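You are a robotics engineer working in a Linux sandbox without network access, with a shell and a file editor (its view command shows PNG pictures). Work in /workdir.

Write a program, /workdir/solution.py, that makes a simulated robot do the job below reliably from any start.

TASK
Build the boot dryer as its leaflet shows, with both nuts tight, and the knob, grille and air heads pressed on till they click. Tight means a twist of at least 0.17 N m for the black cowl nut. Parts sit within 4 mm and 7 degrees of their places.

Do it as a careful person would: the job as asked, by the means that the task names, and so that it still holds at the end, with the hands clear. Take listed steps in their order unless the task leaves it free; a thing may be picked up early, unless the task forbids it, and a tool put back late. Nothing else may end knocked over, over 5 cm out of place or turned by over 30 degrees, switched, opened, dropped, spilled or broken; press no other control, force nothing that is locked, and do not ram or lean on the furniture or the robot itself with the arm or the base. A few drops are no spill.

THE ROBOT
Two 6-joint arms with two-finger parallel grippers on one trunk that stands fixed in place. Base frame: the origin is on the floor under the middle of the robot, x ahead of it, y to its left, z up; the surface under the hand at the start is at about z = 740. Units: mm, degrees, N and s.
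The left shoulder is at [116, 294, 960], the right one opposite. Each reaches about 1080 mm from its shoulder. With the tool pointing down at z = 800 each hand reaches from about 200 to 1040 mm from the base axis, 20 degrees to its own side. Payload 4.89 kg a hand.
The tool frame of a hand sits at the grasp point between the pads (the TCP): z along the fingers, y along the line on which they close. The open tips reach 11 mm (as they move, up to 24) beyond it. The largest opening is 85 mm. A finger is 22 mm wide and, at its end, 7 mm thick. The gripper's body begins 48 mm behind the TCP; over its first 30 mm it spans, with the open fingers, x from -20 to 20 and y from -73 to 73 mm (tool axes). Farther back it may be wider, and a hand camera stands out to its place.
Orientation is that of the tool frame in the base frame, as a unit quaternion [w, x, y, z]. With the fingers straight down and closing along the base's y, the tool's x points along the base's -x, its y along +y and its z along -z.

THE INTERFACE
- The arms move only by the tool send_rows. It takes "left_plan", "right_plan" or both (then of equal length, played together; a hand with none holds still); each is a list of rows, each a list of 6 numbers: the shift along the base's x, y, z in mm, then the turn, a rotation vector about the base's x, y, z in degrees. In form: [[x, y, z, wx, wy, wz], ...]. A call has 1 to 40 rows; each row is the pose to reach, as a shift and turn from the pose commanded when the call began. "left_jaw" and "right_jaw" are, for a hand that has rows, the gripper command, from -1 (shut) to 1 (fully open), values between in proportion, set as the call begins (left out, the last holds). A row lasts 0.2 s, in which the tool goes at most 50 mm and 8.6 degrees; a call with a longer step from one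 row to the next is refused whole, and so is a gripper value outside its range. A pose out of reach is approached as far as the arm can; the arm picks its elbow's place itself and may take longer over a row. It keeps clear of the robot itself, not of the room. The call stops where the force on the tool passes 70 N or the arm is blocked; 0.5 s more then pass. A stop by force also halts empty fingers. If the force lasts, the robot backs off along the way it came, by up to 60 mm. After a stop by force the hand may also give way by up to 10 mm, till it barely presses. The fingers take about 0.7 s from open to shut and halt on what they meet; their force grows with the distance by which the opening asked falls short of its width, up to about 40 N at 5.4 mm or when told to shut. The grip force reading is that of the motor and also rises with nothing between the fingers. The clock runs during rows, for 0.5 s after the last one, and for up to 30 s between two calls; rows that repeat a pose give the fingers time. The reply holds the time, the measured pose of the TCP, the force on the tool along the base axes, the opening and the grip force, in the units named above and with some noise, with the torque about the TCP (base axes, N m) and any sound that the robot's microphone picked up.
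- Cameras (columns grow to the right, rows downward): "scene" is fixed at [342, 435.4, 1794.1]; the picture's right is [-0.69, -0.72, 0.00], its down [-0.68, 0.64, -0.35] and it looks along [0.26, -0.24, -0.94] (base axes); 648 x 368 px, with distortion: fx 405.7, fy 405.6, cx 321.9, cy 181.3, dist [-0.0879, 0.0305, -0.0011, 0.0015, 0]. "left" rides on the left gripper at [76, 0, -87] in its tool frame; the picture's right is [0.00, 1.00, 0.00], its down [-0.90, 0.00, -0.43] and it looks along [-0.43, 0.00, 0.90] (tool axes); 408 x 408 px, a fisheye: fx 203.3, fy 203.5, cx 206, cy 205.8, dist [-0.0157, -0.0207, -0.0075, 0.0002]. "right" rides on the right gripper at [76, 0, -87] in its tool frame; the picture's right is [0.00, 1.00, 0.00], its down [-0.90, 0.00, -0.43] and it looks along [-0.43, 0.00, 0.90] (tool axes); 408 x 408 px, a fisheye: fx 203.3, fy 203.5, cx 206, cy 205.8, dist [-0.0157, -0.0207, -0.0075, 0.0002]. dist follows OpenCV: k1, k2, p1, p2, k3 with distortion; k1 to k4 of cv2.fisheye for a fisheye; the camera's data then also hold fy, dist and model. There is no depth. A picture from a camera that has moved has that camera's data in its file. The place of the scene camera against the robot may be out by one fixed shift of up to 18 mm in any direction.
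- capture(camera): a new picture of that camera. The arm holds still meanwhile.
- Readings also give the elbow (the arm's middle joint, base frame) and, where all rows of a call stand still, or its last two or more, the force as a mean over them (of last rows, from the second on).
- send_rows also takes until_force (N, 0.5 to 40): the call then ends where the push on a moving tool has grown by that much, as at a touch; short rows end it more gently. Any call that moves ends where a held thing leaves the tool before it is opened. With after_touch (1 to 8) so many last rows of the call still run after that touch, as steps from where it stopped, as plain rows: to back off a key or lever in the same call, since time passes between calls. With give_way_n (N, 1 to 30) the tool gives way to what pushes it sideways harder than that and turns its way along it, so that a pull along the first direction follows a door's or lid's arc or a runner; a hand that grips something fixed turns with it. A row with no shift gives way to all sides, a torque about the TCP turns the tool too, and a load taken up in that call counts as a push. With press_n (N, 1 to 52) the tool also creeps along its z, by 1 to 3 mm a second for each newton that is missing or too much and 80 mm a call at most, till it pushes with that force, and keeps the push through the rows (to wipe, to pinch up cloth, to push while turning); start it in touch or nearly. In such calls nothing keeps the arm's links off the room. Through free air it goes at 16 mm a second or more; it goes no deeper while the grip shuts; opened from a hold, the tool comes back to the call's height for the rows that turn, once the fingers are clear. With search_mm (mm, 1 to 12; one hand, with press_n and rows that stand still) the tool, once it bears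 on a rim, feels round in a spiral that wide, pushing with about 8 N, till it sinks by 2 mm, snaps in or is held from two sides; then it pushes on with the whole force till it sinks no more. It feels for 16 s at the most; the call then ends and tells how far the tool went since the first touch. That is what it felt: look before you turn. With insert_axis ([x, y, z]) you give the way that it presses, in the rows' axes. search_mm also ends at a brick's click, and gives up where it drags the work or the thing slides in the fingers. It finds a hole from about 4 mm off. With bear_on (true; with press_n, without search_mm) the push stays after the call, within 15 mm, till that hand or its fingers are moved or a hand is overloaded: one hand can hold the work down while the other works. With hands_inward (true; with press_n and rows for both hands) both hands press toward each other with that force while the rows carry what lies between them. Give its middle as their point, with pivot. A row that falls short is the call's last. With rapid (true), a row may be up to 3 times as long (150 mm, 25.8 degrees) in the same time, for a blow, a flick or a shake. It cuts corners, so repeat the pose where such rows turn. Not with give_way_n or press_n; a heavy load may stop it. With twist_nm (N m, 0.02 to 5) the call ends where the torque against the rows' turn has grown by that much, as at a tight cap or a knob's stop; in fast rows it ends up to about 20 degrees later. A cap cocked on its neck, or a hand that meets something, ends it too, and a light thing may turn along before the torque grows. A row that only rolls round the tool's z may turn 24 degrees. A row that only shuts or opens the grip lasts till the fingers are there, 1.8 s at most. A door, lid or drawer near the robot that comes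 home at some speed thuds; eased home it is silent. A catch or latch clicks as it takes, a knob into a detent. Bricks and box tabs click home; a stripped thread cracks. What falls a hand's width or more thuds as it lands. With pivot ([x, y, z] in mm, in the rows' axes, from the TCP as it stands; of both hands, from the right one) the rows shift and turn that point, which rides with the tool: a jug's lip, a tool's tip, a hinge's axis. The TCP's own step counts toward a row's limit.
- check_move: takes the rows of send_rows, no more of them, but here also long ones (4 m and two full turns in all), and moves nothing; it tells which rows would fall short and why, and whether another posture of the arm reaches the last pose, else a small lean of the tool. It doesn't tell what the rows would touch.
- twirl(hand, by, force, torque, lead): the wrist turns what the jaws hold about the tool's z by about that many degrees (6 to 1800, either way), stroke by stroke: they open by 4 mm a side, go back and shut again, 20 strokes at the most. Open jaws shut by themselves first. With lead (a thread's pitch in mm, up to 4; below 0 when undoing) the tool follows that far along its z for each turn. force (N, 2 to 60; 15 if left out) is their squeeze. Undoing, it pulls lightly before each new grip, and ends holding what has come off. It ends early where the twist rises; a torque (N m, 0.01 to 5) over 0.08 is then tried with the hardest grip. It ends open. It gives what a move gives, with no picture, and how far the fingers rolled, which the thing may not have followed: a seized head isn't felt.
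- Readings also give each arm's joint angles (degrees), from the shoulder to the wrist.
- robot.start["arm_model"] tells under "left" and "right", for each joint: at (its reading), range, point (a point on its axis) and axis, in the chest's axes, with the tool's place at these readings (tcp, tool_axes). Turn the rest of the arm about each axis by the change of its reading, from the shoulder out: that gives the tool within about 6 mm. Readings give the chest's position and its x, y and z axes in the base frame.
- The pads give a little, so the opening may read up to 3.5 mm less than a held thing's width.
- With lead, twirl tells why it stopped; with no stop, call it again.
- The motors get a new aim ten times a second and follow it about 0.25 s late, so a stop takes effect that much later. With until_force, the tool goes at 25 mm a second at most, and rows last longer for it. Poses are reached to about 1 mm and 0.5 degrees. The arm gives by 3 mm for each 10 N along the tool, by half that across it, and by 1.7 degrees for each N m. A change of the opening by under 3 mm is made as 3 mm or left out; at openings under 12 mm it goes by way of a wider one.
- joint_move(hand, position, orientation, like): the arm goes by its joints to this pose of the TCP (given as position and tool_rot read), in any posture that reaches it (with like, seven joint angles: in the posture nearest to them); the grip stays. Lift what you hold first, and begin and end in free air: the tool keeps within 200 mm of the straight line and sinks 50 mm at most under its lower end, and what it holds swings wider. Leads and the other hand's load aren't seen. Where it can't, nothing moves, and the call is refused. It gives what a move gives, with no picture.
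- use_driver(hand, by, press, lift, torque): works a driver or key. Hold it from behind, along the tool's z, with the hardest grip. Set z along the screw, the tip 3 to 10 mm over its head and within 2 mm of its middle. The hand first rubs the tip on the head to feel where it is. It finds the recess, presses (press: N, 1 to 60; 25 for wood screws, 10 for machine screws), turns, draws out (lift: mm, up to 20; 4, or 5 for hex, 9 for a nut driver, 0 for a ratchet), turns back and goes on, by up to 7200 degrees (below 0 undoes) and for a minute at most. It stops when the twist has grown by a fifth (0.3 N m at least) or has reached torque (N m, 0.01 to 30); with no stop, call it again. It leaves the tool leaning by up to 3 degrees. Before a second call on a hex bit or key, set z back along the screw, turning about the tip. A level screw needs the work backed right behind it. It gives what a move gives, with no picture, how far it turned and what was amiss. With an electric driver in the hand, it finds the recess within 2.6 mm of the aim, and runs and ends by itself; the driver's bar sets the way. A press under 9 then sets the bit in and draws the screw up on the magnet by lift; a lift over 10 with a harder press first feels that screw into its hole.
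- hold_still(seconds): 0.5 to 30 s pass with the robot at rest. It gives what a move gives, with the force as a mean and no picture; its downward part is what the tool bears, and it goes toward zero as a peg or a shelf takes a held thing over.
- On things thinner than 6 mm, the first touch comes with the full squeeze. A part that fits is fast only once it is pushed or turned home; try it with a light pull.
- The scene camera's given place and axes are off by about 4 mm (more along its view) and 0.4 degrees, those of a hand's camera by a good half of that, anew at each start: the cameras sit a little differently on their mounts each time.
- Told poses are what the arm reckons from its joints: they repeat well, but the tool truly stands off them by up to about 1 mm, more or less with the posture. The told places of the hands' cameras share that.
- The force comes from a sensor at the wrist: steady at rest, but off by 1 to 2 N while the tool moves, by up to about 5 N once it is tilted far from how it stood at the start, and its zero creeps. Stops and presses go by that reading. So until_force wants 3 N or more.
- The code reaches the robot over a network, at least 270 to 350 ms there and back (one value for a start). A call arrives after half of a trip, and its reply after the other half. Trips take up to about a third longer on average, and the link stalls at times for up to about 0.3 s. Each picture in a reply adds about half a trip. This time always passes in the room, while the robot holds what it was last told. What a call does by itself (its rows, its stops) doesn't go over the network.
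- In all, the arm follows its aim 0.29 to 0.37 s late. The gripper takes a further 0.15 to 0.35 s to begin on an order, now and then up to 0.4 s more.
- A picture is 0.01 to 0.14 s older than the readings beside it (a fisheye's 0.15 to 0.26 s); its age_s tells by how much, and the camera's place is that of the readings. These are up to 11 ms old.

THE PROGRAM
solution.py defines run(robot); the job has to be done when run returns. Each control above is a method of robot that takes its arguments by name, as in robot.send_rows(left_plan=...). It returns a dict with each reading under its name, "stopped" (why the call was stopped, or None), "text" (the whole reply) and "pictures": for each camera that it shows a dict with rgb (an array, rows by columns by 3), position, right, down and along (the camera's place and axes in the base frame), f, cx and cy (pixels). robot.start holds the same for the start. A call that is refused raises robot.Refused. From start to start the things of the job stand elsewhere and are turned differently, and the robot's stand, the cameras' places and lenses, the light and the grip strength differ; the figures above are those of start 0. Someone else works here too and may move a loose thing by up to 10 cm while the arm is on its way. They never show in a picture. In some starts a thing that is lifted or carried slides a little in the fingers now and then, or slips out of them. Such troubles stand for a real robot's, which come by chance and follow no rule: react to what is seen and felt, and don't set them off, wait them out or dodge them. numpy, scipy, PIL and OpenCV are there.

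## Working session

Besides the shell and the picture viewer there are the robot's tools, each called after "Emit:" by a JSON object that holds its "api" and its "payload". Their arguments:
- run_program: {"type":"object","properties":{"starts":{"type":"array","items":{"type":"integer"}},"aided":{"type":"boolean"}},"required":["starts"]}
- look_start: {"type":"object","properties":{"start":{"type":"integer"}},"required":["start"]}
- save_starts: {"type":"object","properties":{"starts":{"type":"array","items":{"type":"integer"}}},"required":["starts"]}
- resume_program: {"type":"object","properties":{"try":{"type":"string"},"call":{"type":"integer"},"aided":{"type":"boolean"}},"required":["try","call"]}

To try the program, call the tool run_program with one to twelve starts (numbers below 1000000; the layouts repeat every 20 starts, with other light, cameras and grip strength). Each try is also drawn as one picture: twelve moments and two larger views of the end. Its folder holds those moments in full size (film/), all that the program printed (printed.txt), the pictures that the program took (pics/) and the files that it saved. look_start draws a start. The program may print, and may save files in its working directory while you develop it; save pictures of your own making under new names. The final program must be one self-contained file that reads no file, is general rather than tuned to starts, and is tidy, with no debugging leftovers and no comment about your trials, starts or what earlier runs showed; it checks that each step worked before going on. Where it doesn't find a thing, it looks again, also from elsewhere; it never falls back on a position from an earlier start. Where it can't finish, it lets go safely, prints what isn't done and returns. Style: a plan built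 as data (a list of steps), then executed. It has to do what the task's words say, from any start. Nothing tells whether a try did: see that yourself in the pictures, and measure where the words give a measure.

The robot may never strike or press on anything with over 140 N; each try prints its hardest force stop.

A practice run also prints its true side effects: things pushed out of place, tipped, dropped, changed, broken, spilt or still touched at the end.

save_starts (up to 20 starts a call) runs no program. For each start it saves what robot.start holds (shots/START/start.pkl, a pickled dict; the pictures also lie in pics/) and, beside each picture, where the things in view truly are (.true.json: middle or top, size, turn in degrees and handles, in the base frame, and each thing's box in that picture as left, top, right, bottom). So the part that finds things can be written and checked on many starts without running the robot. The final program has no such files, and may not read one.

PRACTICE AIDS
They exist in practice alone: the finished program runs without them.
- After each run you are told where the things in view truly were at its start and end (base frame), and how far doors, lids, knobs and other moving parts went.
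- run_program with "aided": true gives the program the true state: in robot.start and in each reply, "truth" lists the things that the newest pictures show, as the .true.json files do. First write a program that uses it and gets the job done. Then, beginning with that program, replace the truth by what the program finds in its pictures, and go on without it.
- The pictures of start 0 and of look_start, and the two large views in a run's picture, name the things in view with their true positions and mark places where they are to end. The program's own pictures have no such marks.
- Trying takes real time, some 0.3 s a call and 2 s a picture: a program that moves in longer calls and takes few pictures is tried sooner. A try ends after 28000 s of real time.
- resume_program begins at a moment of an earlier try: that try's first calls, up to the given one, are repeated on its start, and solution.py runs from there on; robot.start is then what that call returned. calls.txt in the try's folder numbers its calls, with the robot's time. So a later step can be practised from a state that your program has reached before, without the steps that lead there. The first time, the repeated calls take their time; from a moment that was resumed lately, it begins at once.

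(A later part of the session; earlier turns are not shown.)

```bash
cd /workdir; cat src/30_view.py src/40_fit.py
```

```text
# ------------------------------------------------------------------ pictures

GAMMA = 2.2


class View:
    """One picture of a hand camera, scaled so that the table is white (1, 1, 1)."""

    def __init__(self, picture, arm):
        self.arm, self.gap = arm, arm.gap
        self.tool = tool_frame(arm.pose)
        u, _, vt = np.linalg.svd(np.array([picture[k] for k in ("right", "down", "along")], float).T)
        self.told = Frame(np.array(picture["position"], float), u @ vt)
        self.focus = np.array([picture["f"], picture["fy"]], float)
        self.middle = np.array([picture["cx"], picture["cy"]], float)
        self.dist = np.array(picture["dist"], float)
        self.blinds = hand_solids(self.tool, arm.gap)
        rgb = np.asarray(picture["rgb"], np.float32)
        self.size = np.array(rgb.shape[1::-1])
        least = rgb.min(2)
        low, high = np.percentile(least[least > 8], (75, 95))
        self.rgb = rgb / np.median(rgb[(least >= low) & (least <= high)], 0)
        self.maps = {}

    def camera(self, mount=None):
        mount = self.arm.mount if mount is None else mount
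        return self.told @ Frame(mount[:3], rot(mount[3:]))

    @property
    def eye(self):
        return self.told.out(self.arm.mount[:3])

    def project(self, points, mount=None):
        q = self.camera(mount).into(points)
        r = np.hypot(q[..., 0], q[..., 1]) + 1e-9
        angle = np.minimum(np.arctan2(r, q[..., 2]), 1.3)
        a2, k = angle * angle, self.dist
        bent = angle * (1 + a2 * (k[0] + a2 * (k[1] + a2 * (k[2] + a2 * k[3]))))
        return q[..., :2] * (bent / r)[..., None] * self.focus + self.middle

    def shows(self, points, pixels, blinds=()):
        """Which points are in the picture and hidden neither by the hand nor by the given solids."""
        seen = np.linalg.norm(pixels - self.middle, axis=-1) < self.size.max() / 2 - 9
        eye = self.eye
        rays = unit(points - eye)
        for solid in (*self.blinds, *blinds):
            way = solid.middle - eye
            tangent = way @ way - solid.size ** 2
            doubt = seen & (rays @ way > (math.sqrt(tangent) if tangent > 0 else -np.inf))
            if doubt.any():
                seen[doubt] = ~solid.hides(eye, points[doubt])
        return seen

    def map(self, name):
        if name not in self.maps:
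            self.maps[name] = np.ascontiguousarray(MAPS[name](self), np.float32)
        return self.maps[name]

    def sample(self, name, pixels):
        image = self.map(name)
        flat = pixels.reshape(-1, 2).astype(np.float32)
        rows = np.pad(flat, ((0, 1024 - len(flat) % 1024), (0, 0))).reshape(-1, 1024, 2)
        values = cv2.remap(image, rows, None, cv2.INTER_LINEAR, borderMode=cv2.BORDER_REPLICATE)
        return values.reshape(-1, *image.shape[2:])[:len(flat)].reshape(pixels.shape[:-1] + image.shape[2:])


def blur(image, sigma):
    return cv2.GaussianBlur(image, (0, 0), sigma)


def ramp(x, zero, one):
    return np.clip((x - zero) / (one - zero), 0, 1)


def tinted(view, hue, spread):
    hsv = view.map("hsv")
    return (ramp(np.abs(wrap(hsv[..., 0] - hue)), spread + 6, spread)
            * ramp(hsv[..., 1], 0.2, 0.36) * ramp(hsv[..., 2], 0.1, 0.18))


def slotted(view):
    slots = cv2.morphologyEx(view.map("light"), cv2.MORPH_BLACKHAT, np.ones((5, 5), np.uint8))
    return ramp(blur(slots, 1.5), 0.012, 0.045) * ramp(view.map("hsv")[..., 1], 0.3, 0.2)


MAPS = {
    "smooth": lambda v: blur(v.rgb ** GAMMA, 0.6) ** (1 / GAMMA),
    "light": lambda v: v.map("smooth").mean(2),
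    "hsv": lambda v: cv2.cvtColor(v.map("smooth"), cv2.COLOR_RGB2HSV),
    "dark": lambda v: ramp(v.map("light"), 0.68, 0.42),
    "black": lambda v: v.map("dark") * ramp(np.ptp(v.map("smooth"), axis=2), 0.16, 0.08),
    "red": lambda v: tinted(v, 0, 9),
    "orange": lambda v: tinted(v, 23, 10),
    "green": lambda v: tinted(v, 128, 25),
    "blue": lambda v: tinted(v, 215, 15),
    "slotted": slotted,
    "marked": lambda v: np.maximum(v.map("dark"), ramp(v.map("hsv")[..., 1], 0.15, 0.3)),
}


def mosaic(views, name, xs, ys, z, unseen=0.0, blinds=()):
    """The mean of a map over all views, on a level grid."""
    points = np.stack(np.meshgrid(xs, ys, [z], indexing="ij"), -1)[:, :, 0]
    total, weight = np.full(points.shape[:2], 1e-3 * unseen), np.full(points.shape[:2], 1e-3)
    for view in views:
        pixels = view.project(points)
        w = view.shows(points, pixels, blinds) * (300 / np.linalg.norm(points - view.eye, axis=-1)) ** 2
        total += w * view.sample(name, pixels)
        weight += w
    return total / weight


def find_pattern(views, dark, light, xs, ys, yaws):
    """Where on the table a pattern of dark and light points fits best: its frame and contrast."""
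    cell = xs[1] - xs[0]
    points = np.r_[dark, light]
    weights = np.r_[np.full(len(dark), 1 / len(dark)), np.full(len(light), -1 / len(light))]
    rim = int(np.hypot(points[:, 0], points[:, 1]).max() / cell) + 2
    wide = [a[0] + cell * np.arange(-rim, len(a) + rim) for a in (xs, ys)]
    layers = {z: mosaic(views, "dark", *wide, TABLE + z, 0.5) for z in set(points[:, 2])}
    best = (None, -1.0)
    for yaw in yaws:
        score = np.zeros((len(xs), len(ys)))
        cells = np.round((points @ spin(yaw).T)[:, :2] / cell).astype(int) + rim
        for (i, j), z, weight in zip(cells, points[:, 2], weights):
            score += weight * layers[z][i:i + len(xs), j:j + len(ys)]
        i, j = np.unravel_index(score.argmax(), score.shape)
        if score[i, j] > best[1]:
            best = (standing(xs[i], ys[j], TABLE, yaw), score[i, j])
    return best


def grid(xs, ys, z):
    return np.array([(x, y, z) for x in xs for y in ys], float)


def border(x, y, z, count):
    xs, ys = np.linspace(-x, x, count), np.linspace(-y, y, 2 * count)
    return np.r_[grid((-x, x), ys, z), grid(xs, (-y, y), z)]


# ------------------------------------------------------------------ fitting shapes to pictures

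LIGHT, RED, GREEN, BLUE = np.array([[1, 1, 1], [3, -3, 0], [-3, 3, 0], [-3, 0, 3]]) / 3
SHADE, ORANGE = -LIGHT, -BLUE
MOUNT_SLACK = np.array([3, 3, 3, 0.3, 0.3, 0.3])


@dataclass
class Line:
    """The outline of a convex set of points, as pictures show it.

    It is an "edge" with more of the tone inside, a "border" with more on either side, or a "stripe" of the tone.
    """
    points: np.ndarray
    tone: np.ndarray
    form: str = "edge"
    look: str = None
    faces: object = None
    facing: float = 0.15
    unless: tuple = ()
    weight: float = 1.0

    def trace(self, view, frame, blinds):
        """The visible samples of the line: in the thing's frame, in the picture, and their outward normals."""
        eye = frame.into(view.eye)
        rays = self.points - eye
        q = rays @ rot(lean_to(unit(rays.mean(0))))
        flat = view.focus[0] * q[:, :2] / np.maximum(q[:, 2:], 1)
        loop = cv2.convexHull(flat.astype(np.float32), returnPoints=False).ravel()
        loop = np.r_[loop, loop[0]]
        run = np.r_[0, np.cumsum(np.linalg.norm(np.diff(flat[loop], axis=0), axis=1))]
        at = np.linspace(0, run[-1], int(np.clip(run[-1] / 2.5, 12, 120)), endpoint=False)
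        at = (at + np.array([[0], [-1], [1]])) % run[-1]
        points = np.stack([np.interp(at, run, c) for c in self.points[loop].T], -1)
        pixels = view.project(frame.out(points))
        normals = unit(pixels[2] - pixels[1])[:, ::-1] * (1, -1)
        points, pixels = points[0], pixels[0]
        seen = view.shows(frame.out(points), pixels, blinds)
        if self.faces is not None:
            seen &= (self.faces(points) * unit(eye - points)).sum(1) > self.facing
        for solid in self.unless:
            seen &= ~solid.hides(eye, 2 * points - eye)
        return points[seen], pixels[seen], normals[seen], seen.mean()

    def search(self, view, pixels, normals, reach):
        """How far out along each normal the line shows best, and how strongly."""
        steps = np.arange(-reach - 3, reach + 3.1, 0.5)
        colours = view.sample("smooth", pixels[:, None] + steps[:, None] * normals[:, None])
        tones = colours @ self.tone
        if self.form == "stripe":
            answer = tones[:, 4:-4] - (tones[:, :-8] + tones[:, 8:]) / 2
        else:
            answer = tones[:, 2:-6] - tones[:, 6:-2]
        if self.form == "border":
            answer = np.abs(answer)
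        peaks = answer[:, 2:-2] * ((answer[:, 2:-2] >= answer[:, 1:-3]) & (answer[:, 2:-2] >= answer[:, 3:-1]))
        best = (peaks * (1 - 0.4 * (steps[6:-6] / reach) ** 2)).argmax(1)
        rows, near = np.arange(len(pixels))[:, None], best[:, None] + np.arange(13)
        if self.form == "stripe":
            profile = tones[rows, near][:, 3:-3]
            profile = profile - profile.min(1, keepdims=True)
        else:
            light = colours[rows, near] ** GAMMA
            profile = ((light[:, 2:-4] - light[:, 4:-2]) * (light[:, 3] - light[:, 9])[:, None]).sum(2)
        crest = np.maximum(profile - 0.6 * profile.max(1, keepdims=True), 0) + 1e-12
        return (crest * steps[near[:, 3:-3]]).sum(1) / crest.sum(1), np.maximum(peaks[rows[:, 0], best], 0)


def upward(points):
    return UP


def downward(points):
    return -UP


def sideways(points):
    return unit(points * (1, 1, 0))


def ring(radius, z, at=(0, 0)):
    angles = np.linspace(0, 2 * np.pi, 48, endpoint=False)
    return np.c_[at[0] + radius * np.cos(angles), at[1] + radius * np.sin(angles), np.full(48, z)]


def lathe(*profile):
    return np.concatenate([ring(*p) for p in profile])


def sightings(views, lines, frame, reach, blinds):
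    """For each view and line: the samples, where the picture shows them, their normals and their weights."""
    for view in views:
        for line in lines:
            points, pixels, normals, _ = line.trace(view, frame, blinds)
            if len(points):
                offsets, strength = line.search(view, pixels, normals, reach)
                weights = line.weight * ramp(strength, 0.015, 0.08)
                yield view, points, pixels + offsets[:, None] * normals, normals, weights


def fit(views, lines, frame, slack, reaches=(5, 3, 2, 1.5), blinds=(), pivot=None, learner=None):
    """Shifts and turns a thing by about the slack, in the pivot's axes, till its lines meet the pictures.

    The mount of the learner's camera is fitted along with it.
    """
    pivot = pivot or Frame(frame.origin)
    start, mount = pivot.inverse() @ frame, learner.mount if learner else np.zeros(6)
    slack = np.r_[slack, MOUNT_SLACK * bool(learner)]
    free = np.flatnonzero(slack)
    state = np.r_[np.zeros(6), mount]

    def moved(x):
        return pivot @ Frame(x[:3], rot(x[3:6])) @ start

    def misses(x, seen):
        return np.concatenate([((view.project(moved(x).out(points), x[6:] if view.arm is learner else None)
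                                 - found) * normals).sum(1) for view, points, found, normals, _ in seen])

    for reach in reaches:
        seen = list(sightings(views, lines, moved(state), reach, blinds))
        if not seen:
            break
        miss, weights = misses(state, seen), np.concatenate([s[4] for s in seen])
        rates = np.stack([misses(state + 0.1 * np.eye(12)[k], seen) - miss for k in free], 1) / 0.1
        pull, step = slack[free] ** -2.0, np.zeros(len(free))
        for scale in reach * np.array([2, 1, 0.5, 0.3, 0.2, 0.2]):
            w = weights / (1 + ((miss + rates @ step) / scale) ** 2)
            step = -np.linalg.solve(rates.T * w @ rates + np.diag(pull), rates.T @ (w * miss) + pull * state[free])
        state[free] += step
        if learner:
            learner.mount = state[6:].copy()
    return moved(state)


def match(views, lines, frame, blinds=(), reach=1.5):
    """How well the pictures bear out a thing in this frame, from 0 to 1, and how much of it they show."""
    good = shown = 1e-6
    for view in views:
        nearness = min(1, 300 / np.linalg.norm(frame.origin - view.eye)) ** 2
        for line in lines:
            _, pixels, normals, share = line.trace(view, frame, blinds)
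            if len(pixels):
                offsets, strength = line.search(view, pixels, normals, reach + 1)
                marks = ramp(strength, 0.015, 0.06) * ramp(np.abs(offsets), 1.2 * reach, 0.5 * reach)
                if line.look:
                    marks *= view.sample(line.look, pixels - 2.5 * normals)
                good += nearness * share * line.weight * marks.mean()
                shown += nearness * share * line.weight
    return good / (shown + 0.02), shown / sum(line.weight for line in lines if line.faces is not downward)
```

```bash
cd /workdir; cat src/50_things.py src/90_plan.py
```

```text
# ------------------------------------------------------------------ the dryer

DECK = 55.0
SOCKETS = [(44.8, y) for y in (-110.8, -36.9, 36.9, 110.8)]
SHAFT, SPINDLE = (-39.8, -111.8), (-39.9, 35.2)
STUDS = [(-39.9, -29.8), (-39.9, 100.2)]
HERE = Frame(np.zeros(3))

BASE_LINES = [
    Line(np.concatenate([ring(3, 52.5, p) for p in grid((-76.6, 76.6), (-141.5, 141.5), 0)]), SHADE,
         unless=tuple(post(HERE, 22, DECK, 84, p) for p in SOCKETS)),
    Line(ring(8.9, 57.7, SHAFT), LIGHT), Line(ring(5.9, 57.7, SPINDLE), LIGHT),
    *(Line(ring(16, 82.3, p), SHADE, weight=0.4) for p in SOCKETS)]


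def block(x, y, bottom, top):
    return np.r_[grid((-x, x), (-y, y), bottom), grid((-x, x), (-y, y), top)]


def face(radius, z, tone, facing=0.3, **more):
    """A circle that is seen from the top of a part."""
    return Line(ring(radius, z), tone, faces=upward, facing=facing, **more)


def underside(radius, tone, **more):
    """A circle that is seen from the foot of a part."""
    return Line(ring(radius, 0), tone, faces=downward, facing=0.3, **more)


@dataclass(eq=False)
class Kind:
    """A kind of part. Its frame stands in the middle of its foot; tips is where the finger tips go.

    Standing, it shows a patch of its look from above; band is the height of an orange band round it.
    """
    name: str
    count: int
    radius: float
    height: float
    tips: float
    look: str
    patch: float
    lines: list
    arms: float = 0.0
    band: float = 0.0
    reversible: bool = False
    lines_on_base: list = None
    lines_in_hand: list = None

    @property
    def opening(self):
        return 2 * self.radius + 12

    @property
    def sign(self):
        """The look that tells the part however it lies."""
        return "orange" if self.band else self.look

    @property
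    def mark(self):
        """The point on the axis round which that sign shows."""
        return UP * (self.band or self.height / 2)

    @property
    def tries(self):
        """Shifts and turns from which to start a fit, round the place where the part's look shows."""
        if self.arms:
            return [(0, 0, yaw) for yaw in range(0, 180, 12)]
        return grid(range(-12, 13, 6), range(-12, 13, 6), 0) if self.look == "slotted" else [(0, 0, 0)]

    def marked_at(self, point, axes):
        return Part(self, Frame(point - axes @ self.mark, axes))

    def attitudes(self, slopes):
        """The axes of the part for all its headings at these slopes."""
        for slope in slopes:
            if slope % 180 == 0:
                yield from (spin(yaw) @ rot([slope, 0, 0]) for yaw in (range(0, 180, 12) if self.arms else (0,)))
            elif not self.arms:
                yield from (spin(yaw) @ rot([slope, 0, 0]) for yaw in range(0, 360, 12 if self.band else 30))


def tube(name, height):
    band = [Line(ring(15, height - z), ORANGE, "border", faces=sideways, weight=0.6) for z in (17, 25.4)]
    return Kind(name, 2, 15, height, height - 28, "black", 11,
                [face(11.9, height, SHADE, look="black"), underside(11.9, SHADE), *band,
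                 Line(lathe((14.9, 0), (14.9, height - 2), (13.3, height)), LIGHT, "border", weight=0.4)],
                band=height - 21.2)


KNOB = Kind("heat knob", 1, 14, 18, 5, "red", 13,
            [Line(lathe((13, 0), (14.1, 1.5), (14.1, 16.5), (13.4, 18)), RED, look="red"), underside(3.7, SHADE)])
WHEEL = Kind("fan wheel", 1, 19, 14, 3, "slotted", 17,
             [face(3.3, 14, SHADE), face(7.2, 14, LIGHT), Line(ring(18.7, 0), LIGHT, "border", faces=sideways),
              underside(3, SHADE), underside(18.7, LIGHT, form="border")])
COWL = Kind("fan cowl", 1, 29, 34, 13, "blue", 28,
            [Line(lathe((24.7, 0), (28.9, 21), (28.9, 24.8), (24.9, 34)), BLUE, look="blue",
                  unless=(Solid(HERE, (-79, -12, 0), (79, 12, 7)),)),
             Line(block(77.7, 10.7, 0, 6.5), BLUE, look="blue", unless=(post(HERE, 30, 0, 34),)),
             face(21.1, 34, SHADE, weight=0.3)], arms=78)
NUT_OUTLINE = Line(lathe((7.3, 0), (12.3, 5.2), (12.3, 14)), LIGHT, "border", look="black")
NUT = Kind("cowl nut", 2, 12.5, 14, 3, "black", 11,
           [face(3.2, 14, SHADE, look="black"), underside(3.2, SHADE, look="black"), NUT_OUTLINE],
           lines_on_base=[Line(ring(10.8, 14), LIGHT, faces=sideways, weight=3), NUT_OUTLINE],
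           lines_in_hand=[face(3.2, 14, LIGHT, form="border"), NUT_OUTLINE])
FILTER = Kind("dust filter", 1, 20.5, 16, 8, "green", 19,
              [Line(lathe((20.2, 0), (20.2, 16)), GREEN, look="green")], reversible=True)
GRILLE = Kind("fan grille", 1, 29, 18, 5, "slotted", 24,
              [*(face(r, 18, SHADE, 0.5, form="stripe", weight=w) for r, w in ((7.7, 0.4), (13.6, 0.7), (20.1, 1.5))),
               underside(25.3, SHADE, weight=2), Line(lathe((28.7, 0), (28.7, 18)), LIGHT, "border", weight=0.4)])
CARTRIDGE = Kind("cedar cartridge", 4, 10, 42, 32, "orange", 9,
                 [Line(lathe((9.6, 0), (10, 1.5), (10, 40.5), (9.3, 42)), ORANGE, look="orange")], reversible=True)
SHORT_TUBE, LONG_TUBE = tube("short air tube", 90), tube("long air tube", 140)
HEAD = Kind("air head", 4, 19.5, 44, 8, "orange", 17,
            [Line(lathe((19.1, 0), (19.4, 4), (19.4, 29), (17.6, 36.5), (12.6, 42), (5.2, 43.8)), ORANGE, look="orange"),
             underside(16.3, SHADE, weight=0.5)])
KINDS = [LONG_TUBE, SHORT_TUBE, HEAD, CARTRIDGE, COWL, FILTER, KNOB, WHEEL, GRILLE, NUT]

SHEET = Frame(np.zeros(3), rot([0, -58, 0]))
LEAFLET_DARK = SHEET.out(np.r_[grid((28, 50), np.linspace(-180, -72, 6), 0), grid((40,), (10, 25, 40), 0)])
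LEAFLET_LIGHT = SHEET.out(np.r_[grid((10,), np.linspace(-180, -72, 4), 0), grid((28, 50, 75), (-197, -50, -25, 80), 0)])
LEAFLET_LINES = [Line(SHEET.out(grid((19, 87), (-188, -64), 0)), SHADE)]


@dataclass(eq=False)
class Part:
    """A part, where it is, the step that put it on, if any has, and whether it clicked then."""
    kind: Kind
    frame: Frame
    step: "Step" = None
    clicked: bool = False

    @property
    def middle(self):
        return self.frame.out([0, 0, self.kind.height / 2])

    @property
    def mark(self):
        return self.frame.out(self.kind.mark)

    @property
    def axis(self):
        return self.frame.axes[:, 2]

    def reversed(self):
        return Part(self.kind, self.frame @ Frame(UP * self.kind.height, rot([180, 0, 0])))

    def width(self, across):
        """The opening at which fingers that close along this line meet the part."""
        return self.kind.height if abs(self.axis @ across) > 0.7 else 2 * self.kind.radius

    def hindmost(self, way):
        """How far back the part reaches against a direction."""
        along = abs(self.axis @ way)
        return self.middle @ way - along * self.kind.height / 2 - math.sqrt(max(0, 1 - along ** 2)) * self.kind.radius

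    def solids(self):
        kind = self.kind
        bar = [Solid(self.frame, (-kind.arms, -11, 0), (kind.arms, 11, 6.5))] if kind.arms else []
        return [post(self.frame, kind.radius, 0, kind.height), *bar]

    def balls(self):
        kind = self.kind
        points = lathe(*((kind.radius, z) for z in np.linspace(0, kind.height, 4)))[::4]
        if kind.arms:
            points = np.r_[points, grid(np.linspace(-kind.arms, kind.arms, 11), (-11, 11), 0)]
        return placed(self.frame, np.c_[points, np.zeros(len(points))])


def resting(part, place, slope):
    """The part turned as little as brings its axis to this slope, and laid with its middle over a place."""
    axes = place.axes.T @ part.frame.axes
    lean = lean_to(axes[:, 2])
    axes = rot(slope * unit(lean) - lean) @ axes
    frame = Frame(-axes[:, 2] * part.kind.height / 2, axes)
    frame.origin[2] -= Part(part.kind, frame).hindmost(UP)
    return Part(part.kind, place @ frame)


@dataclass(eq=False)
class Step:
    """A part and its place on the base: the height of its foot when home, and how it is fastened.

    The part meets its place at the depth above that height, and a light push leaves it short of it.
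    """
    kind: Kind
    at: tuple
    height: float
    depth: float
    short: float = 0.0
    fasten: str = ""

    @property
    def lean(self):
        """How far the hand may lean while it puts the part on."""
        return 30 if self.kind.height > 30 else 22.5 if self.kind is NUT else 15


# ------------------------------------------------------------------ the plan

PLAN = [
    Step(KNOB, SHAFT, 57, depth=13, short=8, fasten="click"),
    Step(WHEEL, SPINDLE, 57, depth=20),
    Step(COWL, SPINDLE, 55, depth=22),
    *(Step(NUT, stud, 61, depth=16, short=6, fasten="screw") for stud in STUDS),
    Step(FILTER, SPINDLE, 78, depth=11, short=3),
    Step(GRILLE, SPINDLE, 81, depth=8, short=2, fasten="click"),
    *(Step(CARTRIDGE, socket, 55, depth=28) for socket in SOCKETS),
    *(Step(SHORT_TUBE, socket, 61, depth=36) for socket in SOCKETS[:2]),
    *(Step(LONG_TUBE, socket, 61, depth=36) for socket in SOCKETS[2:]),
    *(Step(HEAD, socket, 137, depth=14, short=9, fasten="click") for socket in SOCKETS[:2]),
    *(Step(HEAD, socket, 187, depth=14, short=9, fasten="click") for socket in SOCKETS[2:]),
]


def persist(action, attempts=8):
    """Tries an action till it succeeds; the last trouble is passed on."""
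    for attempt in range(attempts):
        try:
            return action(attempt)
        except Trouble as trouble:
            if attempt == attempts - 1:
                raise
            print(f"Trying again: {trouble}.")


def run(robot):
    builder, steps = Builder(robot), list(PLAN)
    try:
        persist(builder.survey)
        while steps:
            persist(partial(builder.attempt, steps[0]))
            steps.pop(0)
    except Trouble as trouble:
        print(f"Stopped: {trouble}.")
    finally:
        builder.finish()
        print("Not done: " + ", ".join(step.kind.name for step in steps) if steps else "The boot dryer is built.")
```

```bash
cd /workdir; cat src/60_bench.py src/70_planner.py
```

```text
# ------------------------------------------------------------------ what is known of the table

CELL = 4.0
FLOORS = (TABLE, TABLE + DECK)


def disc(radius):
    n = int(radius + 1)
    weights = np.clip(radius + 0.5 - np.hypot(*np.mgrid[-n:n + 1, -n:n + 1]), 0, 1)
    return weights / weights.sum()


def blobs(layer, radius, count):
    """The cells round which a layer is high within this radius and low beyond it, the clearest first."""
    inner, outer = (cv2.filter2D(layer, -1, disc(r), borderType=cv2.BORDER_REPLICATE) for r in (radius, radius + 4))
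    share = (radius / (radius + 4)) ** 2
    score = inner - 0.7 * (outer - share * inner) / (1 - share)
    cells = np.argwhere((score == ndimage.maximum_filter(score, 5)) & (score > 0.2))
    return cells[np.argsort(-score[tuple(cells.T)])][:count]


def nearest(views, point, blinds, count=5):
    """The closest views that show this point."""
    point = point[None]
    showing = [v for v in views if v.shows(point, v.project(point), blinds)[0]]
    return sorted(showing, key=lambda v: math.dist(v.eye, point[0]))[:count]


def evidence(part, views, blinds):
    """How much speaks for a part, less what speaks against it, and its match; each view may be a little off."""
    lines = part.kind.lines
    scores, shown = np.array([match([v], lines, fit([v], lines, part.frame, (1, 1, 1, 0, 0, 0), (3, 1.5), blinds), blinds)
                              for v in views]).T
    return (scores - 0.5) @ shown, scores @ shown / shown.sum()


def find_base(views, around, span):
    dark = np.r_[border(70, 135, DECK, 6), grid((-20, 20), np.linspace(-100, 100, 6), DECK)]
    xs, ys = (c + np.arange(-span, span, CELL) for c in around[:2])
    frame, contrast = find_pattern(views, dark, border(92, 157, DECK, 8), xs, ys, range(-45, 46, 3))
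    return frame if contrast > 0.4 else None


class Bench:
    """The table with its edges and walls, the things that stay where they are, and the kit's parts."""

    def __init__(self, base):
        self.base = base
        self.xs = self.ys = self.front = None
        self.walls, self.leaflet, self.clutter, self.parts, self.held = [], [], [], [], []
        self.first_views, self.first_blinds = [], []

    def base_solids(self):
        return [Solid(self.base, (-80, -145, 0), (80, 145, DECK)),
                *(post(self.base, 20.5, DECK, 83, p) for p in SOCKETS),
                *(post(self.base, 2.8, DECK, 77, p) for p in (SHAFT, SPINDLE, *STUDS))]

    def blinds(self, *but):
        return self.base_solids() + self.leaflet + [s for p in self.parts if p not in but for s in p.solids()]

    def solids(self, *but):
        return self.blinds(*but) + self.clutter

    def loose(self, kind=None):
        return [p for p in self.parts if not p.step and kind in (None, p.kind)]

    def missing(self, kind):
        return kind.count - sum(p.kind is kind for p in self.parts + self.held)

    def lacking(self):
        return [kind for kind in KINDS for _ in range(self.missing(kind))]

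    def seat(self, step):
        return self.base @ standing(*step.at, step.height, 90)

    def fitted(self, step):
        return next((p for p in self.parts if p.step is step), None)

    def fitted_near(self, step, distance):
        place = self.seat(step).origin[:2]
        return [p for p in self.parts if p.step and math.dist(p.frame.origin[:2], place) < distance]

    def follow_base(self, views, blinds):
        """Fits the base anew, with all that sits on it; tells whether the views bear it out."""
        base = fit(views, BASE_LINES, self.base, (1, 1, 0, 0, 0, 0.3), (3, 2, 1.5), blinds)
        if match(views, BASE_LINES[:1], base, blinds)[0] < 0.5:
            base = find_base(views, self.base.origin, 130) or self.base
            base = fit(views, BASE_LINES[:1], base, (20, 20, 0, 0, 0, 5), (10, 6, 4))
            base = fit(views, BASE_LINES, base, (20, 20, 0, 0, 0, 5))
            if match(views, BASE_LINES[:1], base)[0] < 0.6:
                return False
        for part in self.parts:
            if part.step:
                part.frame = base @ self.base.inverse() @ part.frame
        self.base = base
        return True

    def measure_base(self, views, learner):
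        """Places the base exactly, and with it the learner's camera on its mount."""
        base = find_base(views, self.base.origin, 60) or self.base
        base = fit(views, BASE_LINES[:1], base, (20, 20, 0, 0, 0, 5), (10, 6, 4))
        self.base = fit(views, BASE_LINES, base, (20, 20, 1, 0, 0, 5), (4, 3, 2, 1.5, 1.5), learner=learner)
        if match(views, BASE_LINES[:1], self.base)[0] < 0.5:
            raise Trouble("the base is not seen clearly")

    def measure_room(self, views):
        """Finds the leaflet, the table's front edge and the walls at its back and left."""
        x, y = self.base.origin[:2]
        frame, contrast = find_pattern(views, LEAFLET_DARK.round(), LEAFLET_LIGHT.round(), x + np.arange(90, 400, CELL),
                                       y + np.arange(-300, 300, CELL), range(-30, 31, 2))
        if contrast < 0.55:
            raise Trouble("the leaflet is not seen clearly")
        frame = fit(views, LEAFLET_LINES, frame, (20, 20, 0, 0, 0, 5), blinds=self.base_solids())
        self.leaflet = [Solid(frame @ SHEET, (-3, -214, -170), (325, 214, 2))]
        xs, ys = x + np.arange(-500, 560, CELL), y + np.arange(-540, 640, CELL)
        light = mosaic(views, "light", xs, ys, TABLE, blinds=self.blinds())
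        light = np.ma.masked_less(light, 0.05)
        along = np.ma.median(light[:, ys < y + 380], 1).filled(1)
        across = np.ma.median(light[np.abs(xs - x) < 240], 0).filled(1)
        front = xs[np.argmax(np.gradient(along) * (xs < x - 100))]
        back = xs[np.argmax((ndimage.grey_closing(along, 15) - along) * (np.abs(xs - frame.origin[0] - 260) < 70))] - 10
        left = ys[np.argmax((ndimage.grey_closing(across, 9) - across) * (ys > y + 200))]
        self.xs, self.ys, self.front = xs[(xs > front - 24) & (xs < back)], ys[ys < left], front
        self.walls = [Solid(HERE, (back, -2000, 0), (3000, 2000, 3000)), Solid(HERE, (-1000, left, 0), (3000, 3000, 3000)),
                      Solid(HERE, (x + 100, -2000, 0), (3000, ys[0], TABLE + 290))]

    def measure_clutter(self, views):
        """Marks whatever else lies on the table as low obstacles, and keeps the views to tell changes by."""
        blinds = self.blinds()
        self.first_views, self.first_blinds = views, blinds
        marked = mosaic(views, "marked", self.xs, self.ys, TABLE + 12, blinds=blinds) > 0.6
        points = np.stack(np.meshgrid(self.xs, self.ys, [TABLE + 12], indexing="ij"), -1)[:, :, 0]
        for solid in blinds + self.walls:
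            marked &= solid.distance(points) > 22
        marked[self.xs < self.front + 8] = False
        labels, _ = ndimage.label(ndimage.binary_opening(marked, np.ones((3, 3))))
        self.clutter = [Solid(HERE, (self.xs[i.start] - 6, self.ys[j.start] - 6, TABLE),
                              (self.xs[i.stop - 1] + 6, self.ys[j.stop - 1] + 6, TABLE + 32))
                        for i, j in ndimage.find_objects(labels)]

    def measure(self, part, views, reaches=(3, 2, 1.5)):
        """Fits a part as it rests: its new frame, how well that matches, and how much of it is shown."""
        kind, blinds = part.kind, self.blinds(part)
        views = nearest(views, part.middle, ())
        slack = (8, 8, 0, 0, 0, 8 * bool(kind.arms or abs(part.axis[2]) < 0.99))
        frame = fit(views, kind.lines, part.frame, slack, reaches, blinds, Frame(part.middle))
        return (frame, *match(views, kind.lines, frame, blinds))

    def overlaps(self, part):
        points = placed(part.frame, np.array(chain((0, 0, 3), (0, 0, part.kind.height - 3), 0, 4)))
        return clearance(points, self.blinds()) < min(3, part.kind.radius / 2)

    def find(self, kind, views):
        """Looks for the missing parts of a kind, standing on the table."""
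        blinds = self.blinds()
        layer = mosaic(views, kind.look, self.xs, self.ys, TABLE + kind.height - 3 * (kind in (HEAD, WHEEL)), blinds=blinds)
        doubtful = []
        for i, j in blobs(layer, kind.patch / CELL, self.missing(kind) + 8):
            frames = [standing(self.xs[i] + dx, self.ys[j] + dy, TABLE, yaw) for dx, dy, yaw in kind.tries]
            close = nearest(views, frames[0].out([0, 0, kind.height + 2]), blinds)
            frames = heapq.nlargest(3, frames, key=lambda f: match(close[:2], kind.lines, f, blinds, 2.5)[0])
            frame, score, shown = max((self.measure(Part(kind, f), close) for f in frames), key=lambda m: m[1])
            part = Part(kind, frame)
            if score > 0.8 and shown > 0.15 and not self.overlaps(part):
                self.parts.append(part)
            elif score > 0.55 and shown > 0.15:
                doubtful.append((score, part))
            if not self.missing(kind):
                return
        for _, part in sorted(doubtful, key=lambda d: -d[0]):
            if self.missing(kind) and not self.overlaps(part):
                self.parts.append(part)

    def glimpses(self, kind, view, floor):
        """Rays to the largest patches of a kind's sign over a floor that are new, and no known thing."""
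        xs, ys = (np.arange(a[0], a[-1], 2) for a in (self.xs, self.ys))
        if floor > TABLE:
            xs, ys = (c + np.arange(-span, span, 2) for c, span in zip(self.base.origin, (100, 165)))
        layer = mosaic([view], kind.sign, xs, ys, floor + 1, -1, self.blinds())
        first = [v for v in self.first_views if math.dist(v.eye, view.eye) < 15]
        old = mosaic(first, kind.sign, xs, ys, floor + 1, 0, self.first_blinds)
        labels, _ = ndimage.label((layer - ndimage.maximum_filter(old, 5) > 0.5) & (ndimage.minimum_filter(layer, 5) > -0.5))
        areas = 4 * np.bincount(labels.ravel())
        most = 10 * kind.radius * max(kind.height, 2 * kind.radius)
        for n in [n for n in np.argsort(-areas) if n and 30 < areas[n] < most][:8]:
            i, j = np.nonzero(labels == n)
            yield unit(np.array([xs[i].mean(), ys[j].mean(), floor + 1]) - view.eye)

    def likeliest(self, guesses, views, slack):
        """Fits the most promising guesses at how a part lies, and returns the one for which most speaks."""
        blinds = self.blinds()

        def fitted(p):
            return Part(p.kind, fit(views, p.kind.lines, p.frame, slack, (8, 5, 3, 2, 1.5), blinds, Frame(p.mark)))

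        guesses = heapq.nlargest(10, guesses, key=lambda p: match(views, p.kind.lines, p.frame, blinds, 4)[0])
        best = max(map(fitted, guesses), key=lambda p: evidence(p, views, blinds))
        return max((best, fitted(best.reversed())), key=lambda p: evidence(p, views, blinds))

    def suspects(self, kind, view):
        """What may be a missing part, however it rests on the table or the base, the likeliest first."""
        found = []
        for floor in FLOORS:
            rests = [resting(kind.marked_at(UP, axes), standing(0, 0, floor), slope)
                     for slope in (0, 90, 180) for axes in kind.attitudes([slope])]
            for ray in self.glimpses(kind, view, floor):
                guesses = [kind.marked_at(view.eye + ray * (p.mark - view.eye)[2] / ray[2], p.frame.axes) for p in rests]
                part = self.likeliest(guesses, [view], (8, 8, 0, 0, 0, 10))
                found.append((match([view], kind.lines, part.frame, self.blinds())[0], part))
        return [part for score, part in sorted(found, key=lambda f: -f[0])
                if score > 0.45 and all(s.distance(part.mark) > 0 for s in self.clutter)]

    def identify(self, suspect, views):
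        """Adds the missing part that close views show at a suspect's place, if they show one."""
        gram, sums = 0.01 * np.eye(3), 0.01 * suspect.mark
        for view in views:
            rays = [ray for floor in FLOORS for ray in self.glimpses(suspect.kind, view, floor)]
            ray = max(rays, key=lambda r: r @ (suspect.mark - view.eye), default=UP)
            if np.linalg.norm(np.cross(ray, suspect.mark - view.eye)) < 40:
                across = np.eye(3) - np.outer(ray, ray)
                gram, sums = gram + across, sums + across @ view.eye
        parts, blinds = [], self.blinds()
        for kind in (k for k in KINDS if k.sign == suspect.kind.sign and self.missing(k)):
            guesses = [kind.marked_at(spot, axes) for spot in (suspect.mark, np.linalg.solve(gram, sums))
                       for axes in (suspect.frame.axes, *kind.attitudes(range(0, 181, 30)))]
            parts.append(self.likeliest(guesses, views, (8, 8, 8, 15, 15, 15)))
        (_, score), part = max(((evidence(p, views, blinds), p) for p in parts), key=lambda e: e[0])
        for floor in FLOORS:
            rest = resting(part, standing(*part.middle[:2], floor), 90 * round(part.frame.tilt / 90))
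            rest.frame = self.measure(rest, views)[0]
            if math.dist(rest.middle, part.middle) < 6 and evidence(rest, views, blinds)[1] > score - 0.08:
                part = rest
        if score > 0.62:
            self.parts.append(part.reversed() if part.kind.reversible and part.frame.tilt > 90 else part)

    def follow(self, view):
        """Follows the base and the loose parts that a view shows, and forgets the parts that are gone."""
        solids = [s for p in self.parts for s in p.solids()]
        score, shown = match([view], BASE_LINES[:1], self.base, solids)
        if shown > 0.3 and score < 0.25:
            self.follow_base([view], solids)
        for part in self.loose():
            frame, score, shown = self.measure(part, [view])
            if shown > 0.3 and score < 0.6:
                frame, score, shown = self.measure(part, [view], (8, 5, 3, 2, 1.5))
            if shown > 0.3 and score < 0.35:
                self.parts.remove(part)
            elif shown > 0.3 and score > 0.5:
                part.frame = frame

    def room(self, arm, poses, gap, margin, but=(), hold=None):
        """By how much the arm, with what it holds, clears the walls and, beyond a margin, all things in these poses."""
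        hand = hand_balls(round(gap))
        if hold:
            hand = np.r_[hand, hold.balls()]
        balls, angles = [], None
        for p in poses:
            angles = arm.solve(p, angles)
            if angles is None:
                return -1e3
            balls += [placed(tool_frame(p), hand), arm.link_balls(angles) + (0, 0, 0, 6)]
        balls = np.concatenate(balls)
        if (balls[:, 2] - balls[:, 3]).min() < TABLE + 1:
            return -1e3
        return min(clearance(balls, self.solids(*but)) - margin, clearance(balls, self.walls))


# ------------------------------------------------------------------ choosing grasps, places and ways

AMPLE = 7.0
YAWS = np.arange(-255, 256, 15)
TILTS = np.arange(-60, 61, 7.5)
ROLLS = (0, -10, 10, -20, 20)
HANDY, STEEPEST = 45, 62
PLAY = 12.0


def ranked(options, room):
    """Yields those of the (cost, pose) options that have room: the cheapest and roomiest first."""
    queue = sorted((cost, n, False, p) for n, (cost, p) in enumerate(options))
    while queue:
        cost, n, checked, p = heapq.heappop(queue)
        if checked:
            yield p
        elif (spare := room(p)) > 0:
            heapq.heappush(queue, (cost + max(0, AMPLE - spare), n, True, p))


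def exists(poses):
    return next(poses, None) is not None


def slant(part, p):
    """How far the hand in this pose would lean if the part in it were upright."""
    return angle_between(part.axis, -attitude(p)[:, 2])


def opening(part, p):
    return min(85, part.width(attitude(p)[:, 1]) + PLAY)


def grasp_pose(part, along, yaw, tilt, roll=0):
    """The pose in which the pads meet the part's axis, with the finger tips short of any side it may rest on."""
    tool = attitude(pose((0, 0, 0), yaw, tilt)) @ rot([roll, 0, 0])
    width = part.width(tool[:, 1])
    reach = tip_reach(width)
    position = part.frame.out([0, 0, along]) - (reach - 8) * tool[:, 2]
    behind = unit(-tool[:, 2] * (1, 1, 0))
    for way in (UP, behind) if tilt and part.frame.tilt > 45 else (UP,):
        margin = max(2.5, along - 8) if way @ part.axis > 0.7 and not roll else 2.5
        x, y, z = way @ tool
        tips = position @ way - 11 * abs(x) - (width + PLAY + 14) / 2 * abs(y) + reach * z
        position = position + way * max(0, part.hindmost(way) + margin - tips)
    return pose_of(position, tool, yaw)


def grips(part, lean):
    """Ways to take hold of a part: a cost, and the arguments of grasp_pose."""
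    kind, slope = part.kind, part.frame.tilt
    usual = kind.tips + 8
    if 45 < slope < 135:
        heading = math.degrees(math.atan2(part.axis[1], part.axis[0]))
        holds = [(0, usual, 0)]
        if lean > HANDY:
            holds += [(3, along, 0) for along in np.arange(min(14, kind.height / 2), usual - 8, 16)]
            holds += [(8, kind.height / 2, 90)] * (kind.height < 70)
        for cost, along, across in holds:
            for yaw in heading + across + np.arange(-360, 361, 180):
                yield from ((cost + 0.05 * abs(tilt), along, yaw, tilt) for tilt in TILTS)
    else:
        along = usual if slope < 90 else kind.height - usual
        for yaw in YAWS + part.frame.yaw * bool(kind.arms):
            askew = abs(wrap(yaw - part.frame.yaw, 180)) * bool(kind.arms)
            for tilt in TILTS:
                for roll in ROLLS if lean > HANDY and abs(tilt) < 20 else (0,):
                    yield 1.5 * abs(roll) + 0.05 * askew, along, yaw, tilt, roll


def grasps(bench, arm, part, lean, but=()):
    """The poses in which to take a part, such that the hand leans no more than this when it is upright."""
    options = []
    for cost, *grip in grips(part, lean):
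        p = grasp_pose(part, *grip)
        if abs(p[3]) < 270 and slant(part, p) <= lean + 1:
            options.append((cost + 0.25 * slant(part, p) + 0.003 * abs(p[3] - arm.pose[3]), p))
    return ranked(options, lambda p: bench.room(arm, [p, raised(p, 90)], opening(part, p), 0.5, (part, *but)) - 2)


def clamped(part, tool, gap):
    """A part in the frame of the tool that grips it: midway between the pads and square to them."""
    held = Part(part.kind, tool.inverse() @ part.frame)
    if abs(held.axis[1]) > 0.7:
        pinch, axis = held.middle, held.axis * (0, 1, 0)
    else:
        pinch, axis = held.frame.out(held.frame.into([0, 0, tip_reach(gap) - 8]) * UP), held.axis * (1, 0, 1)
    turn = rot(np.degrees(np.cross(held.axis, unit(axis))))
    return Part(part.kind, Frame(pinch * (1, 0, 1), turn) @ Frame(held.frame.origin - pinch, held.frame.axes))


def holding(load, frame, yaw_near):
    """The hand's pose that brings the part it holds into this frame."""
    tool = frame @ load.frame.inverse()
    return pose_of(tool.origin, tool.axes, yaw_near)


def laying(load, p, place, slope=0):
    """The pose near p in which the hand lays its part on a place, with the part's axis at this slope."""
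    frame = resting(Part(load.kind, tool_frame(p) @ load.frame), place, slope).frame
    return holding(load, frame, p[3])


def seating(load, p, seat):
    """The pose near p in which the hand holds its part on a seat; one with arms goes lengthwise."""
    if not load.kind.arms:
        return laying(load, p, seat)
    yaw = (seat.inverse() @ tool_frame(p) @ load.frame).yaw
    return holding(load, seat @ standing(0, 0, 0, 180 * round(yaw / 180)), p[3])


def roomy(bench, arm, poses, but=()):
    """Those of the poses in which the hand can open and draw back, the best first."""
    return ranked([(0.003 * abs(p[3] - arm.pose[3]), p) for p in poses],
                  lambda p: bench.room(arm, [p, raised(p, 80)], min(85, arm.gap + PLAY), 0.5, but) - 2)


def seatings(bench, arm, step):
    yaws = range(-270, 271, 90) if step.kind.arms else YAWS
    poses = [seating(arm.load, pose((0, 0, 0), yaw), bench.seat(step)) for yaw in yaws]
    return roomy(bench, arm, poses, bench.fitted_near(step, 70))


def free_places(bench, arm, radius):
    """Places on the table within easy reach and this far from all else, the freest first."""
    points = grid(bench.xs[::8], bench.ys[::8], TABLE + 10)
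    away, out = (np.linalg.norm(points[:, :2] - c[:2], axis=1) for c in (bench.base.origin, arm.pivots[0]))
    free = np.min([s.distance(points) for s in bench.solids()]
                  + [points[:, 0] - bench.front, bench.ys[-1] - 100 - points[:, 1]], 0)
    free[(away > 400) | (out < 320) | (out > 860)] = 0
    order = np.argsort(0.02 * away - np.minimum(free, radius + 70))[:30]
    return [standing(*points[n, :2]) for n in order if free[n] > radius + 10]


def parkings(bench, arm):
    """Poses in which to leave the held part on the table: as upright as may be, and handy to take again."""
    load, kind = arm.load, arm.load.kind
    for slope in (0, 90, 180):
        if abs(180 - load.frame.tilt - slope) < STEEPEST:
            for place in free_places(bench, arm, max(kind.radius, kind.arms, kind.height / 2 * (slope == 90))):
                for p in roomy(bench, arm, [laying(load, pose((0, 0, 0), yaw), place, slope) for yaw in YAWS[::2]]):
                    if exists(grasps(bench, arm, Part(kind, tool_frame(p) @ load.frame), max(0, slope - HANDY))):
                        yield p
                        break


def ascent(arm, p, z, hub):
    """The way from a pose up to a height; where the arm cannot go straight up, it draws in toward the hub."""
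    top = at_height(p, z)
    if arm.solve(top) is not None:
        return [top]
    way = []
    for tries in (between(top, p, 15, 1), between(top, np.r_[hub, p[3:]], 30, 1)):
        way += islice((q for q in tries if arm.solve(q) is not None), 1)
    return way or [top]


def routes(bench, arm, goal, gap, lowest):
    """Ways up and across to above a pose, the lowest first."""
    lowest = max(arm.pose[2], lowest)
    for z in np.arange(lowest, max(lowest + 1, TABLE + 480), 20):
        hub = bench.base.out((-40, 0, z - TABLE))
        up, down = ascent(arm, arm.pose, z, hub), ascent(arm, goal, z, hub)[::-1]
        a, b = up[-1], down[0]
        for middle in ([], [np.r_[a[:3], b[3:]]], [np.r_[b[:3], a[3:]]], [np.r_[hub, a[3:]], np.r_[hub, b[3:]]]):
            way = up + middle + down
            poses = way[:1] + [p for u, v in zip(way, way[1:]) for p in between(u, v, 25, 12)]
            if bench.room(arm, poses, gap, 17, hold=arm.load) > -2:
                yield way
```

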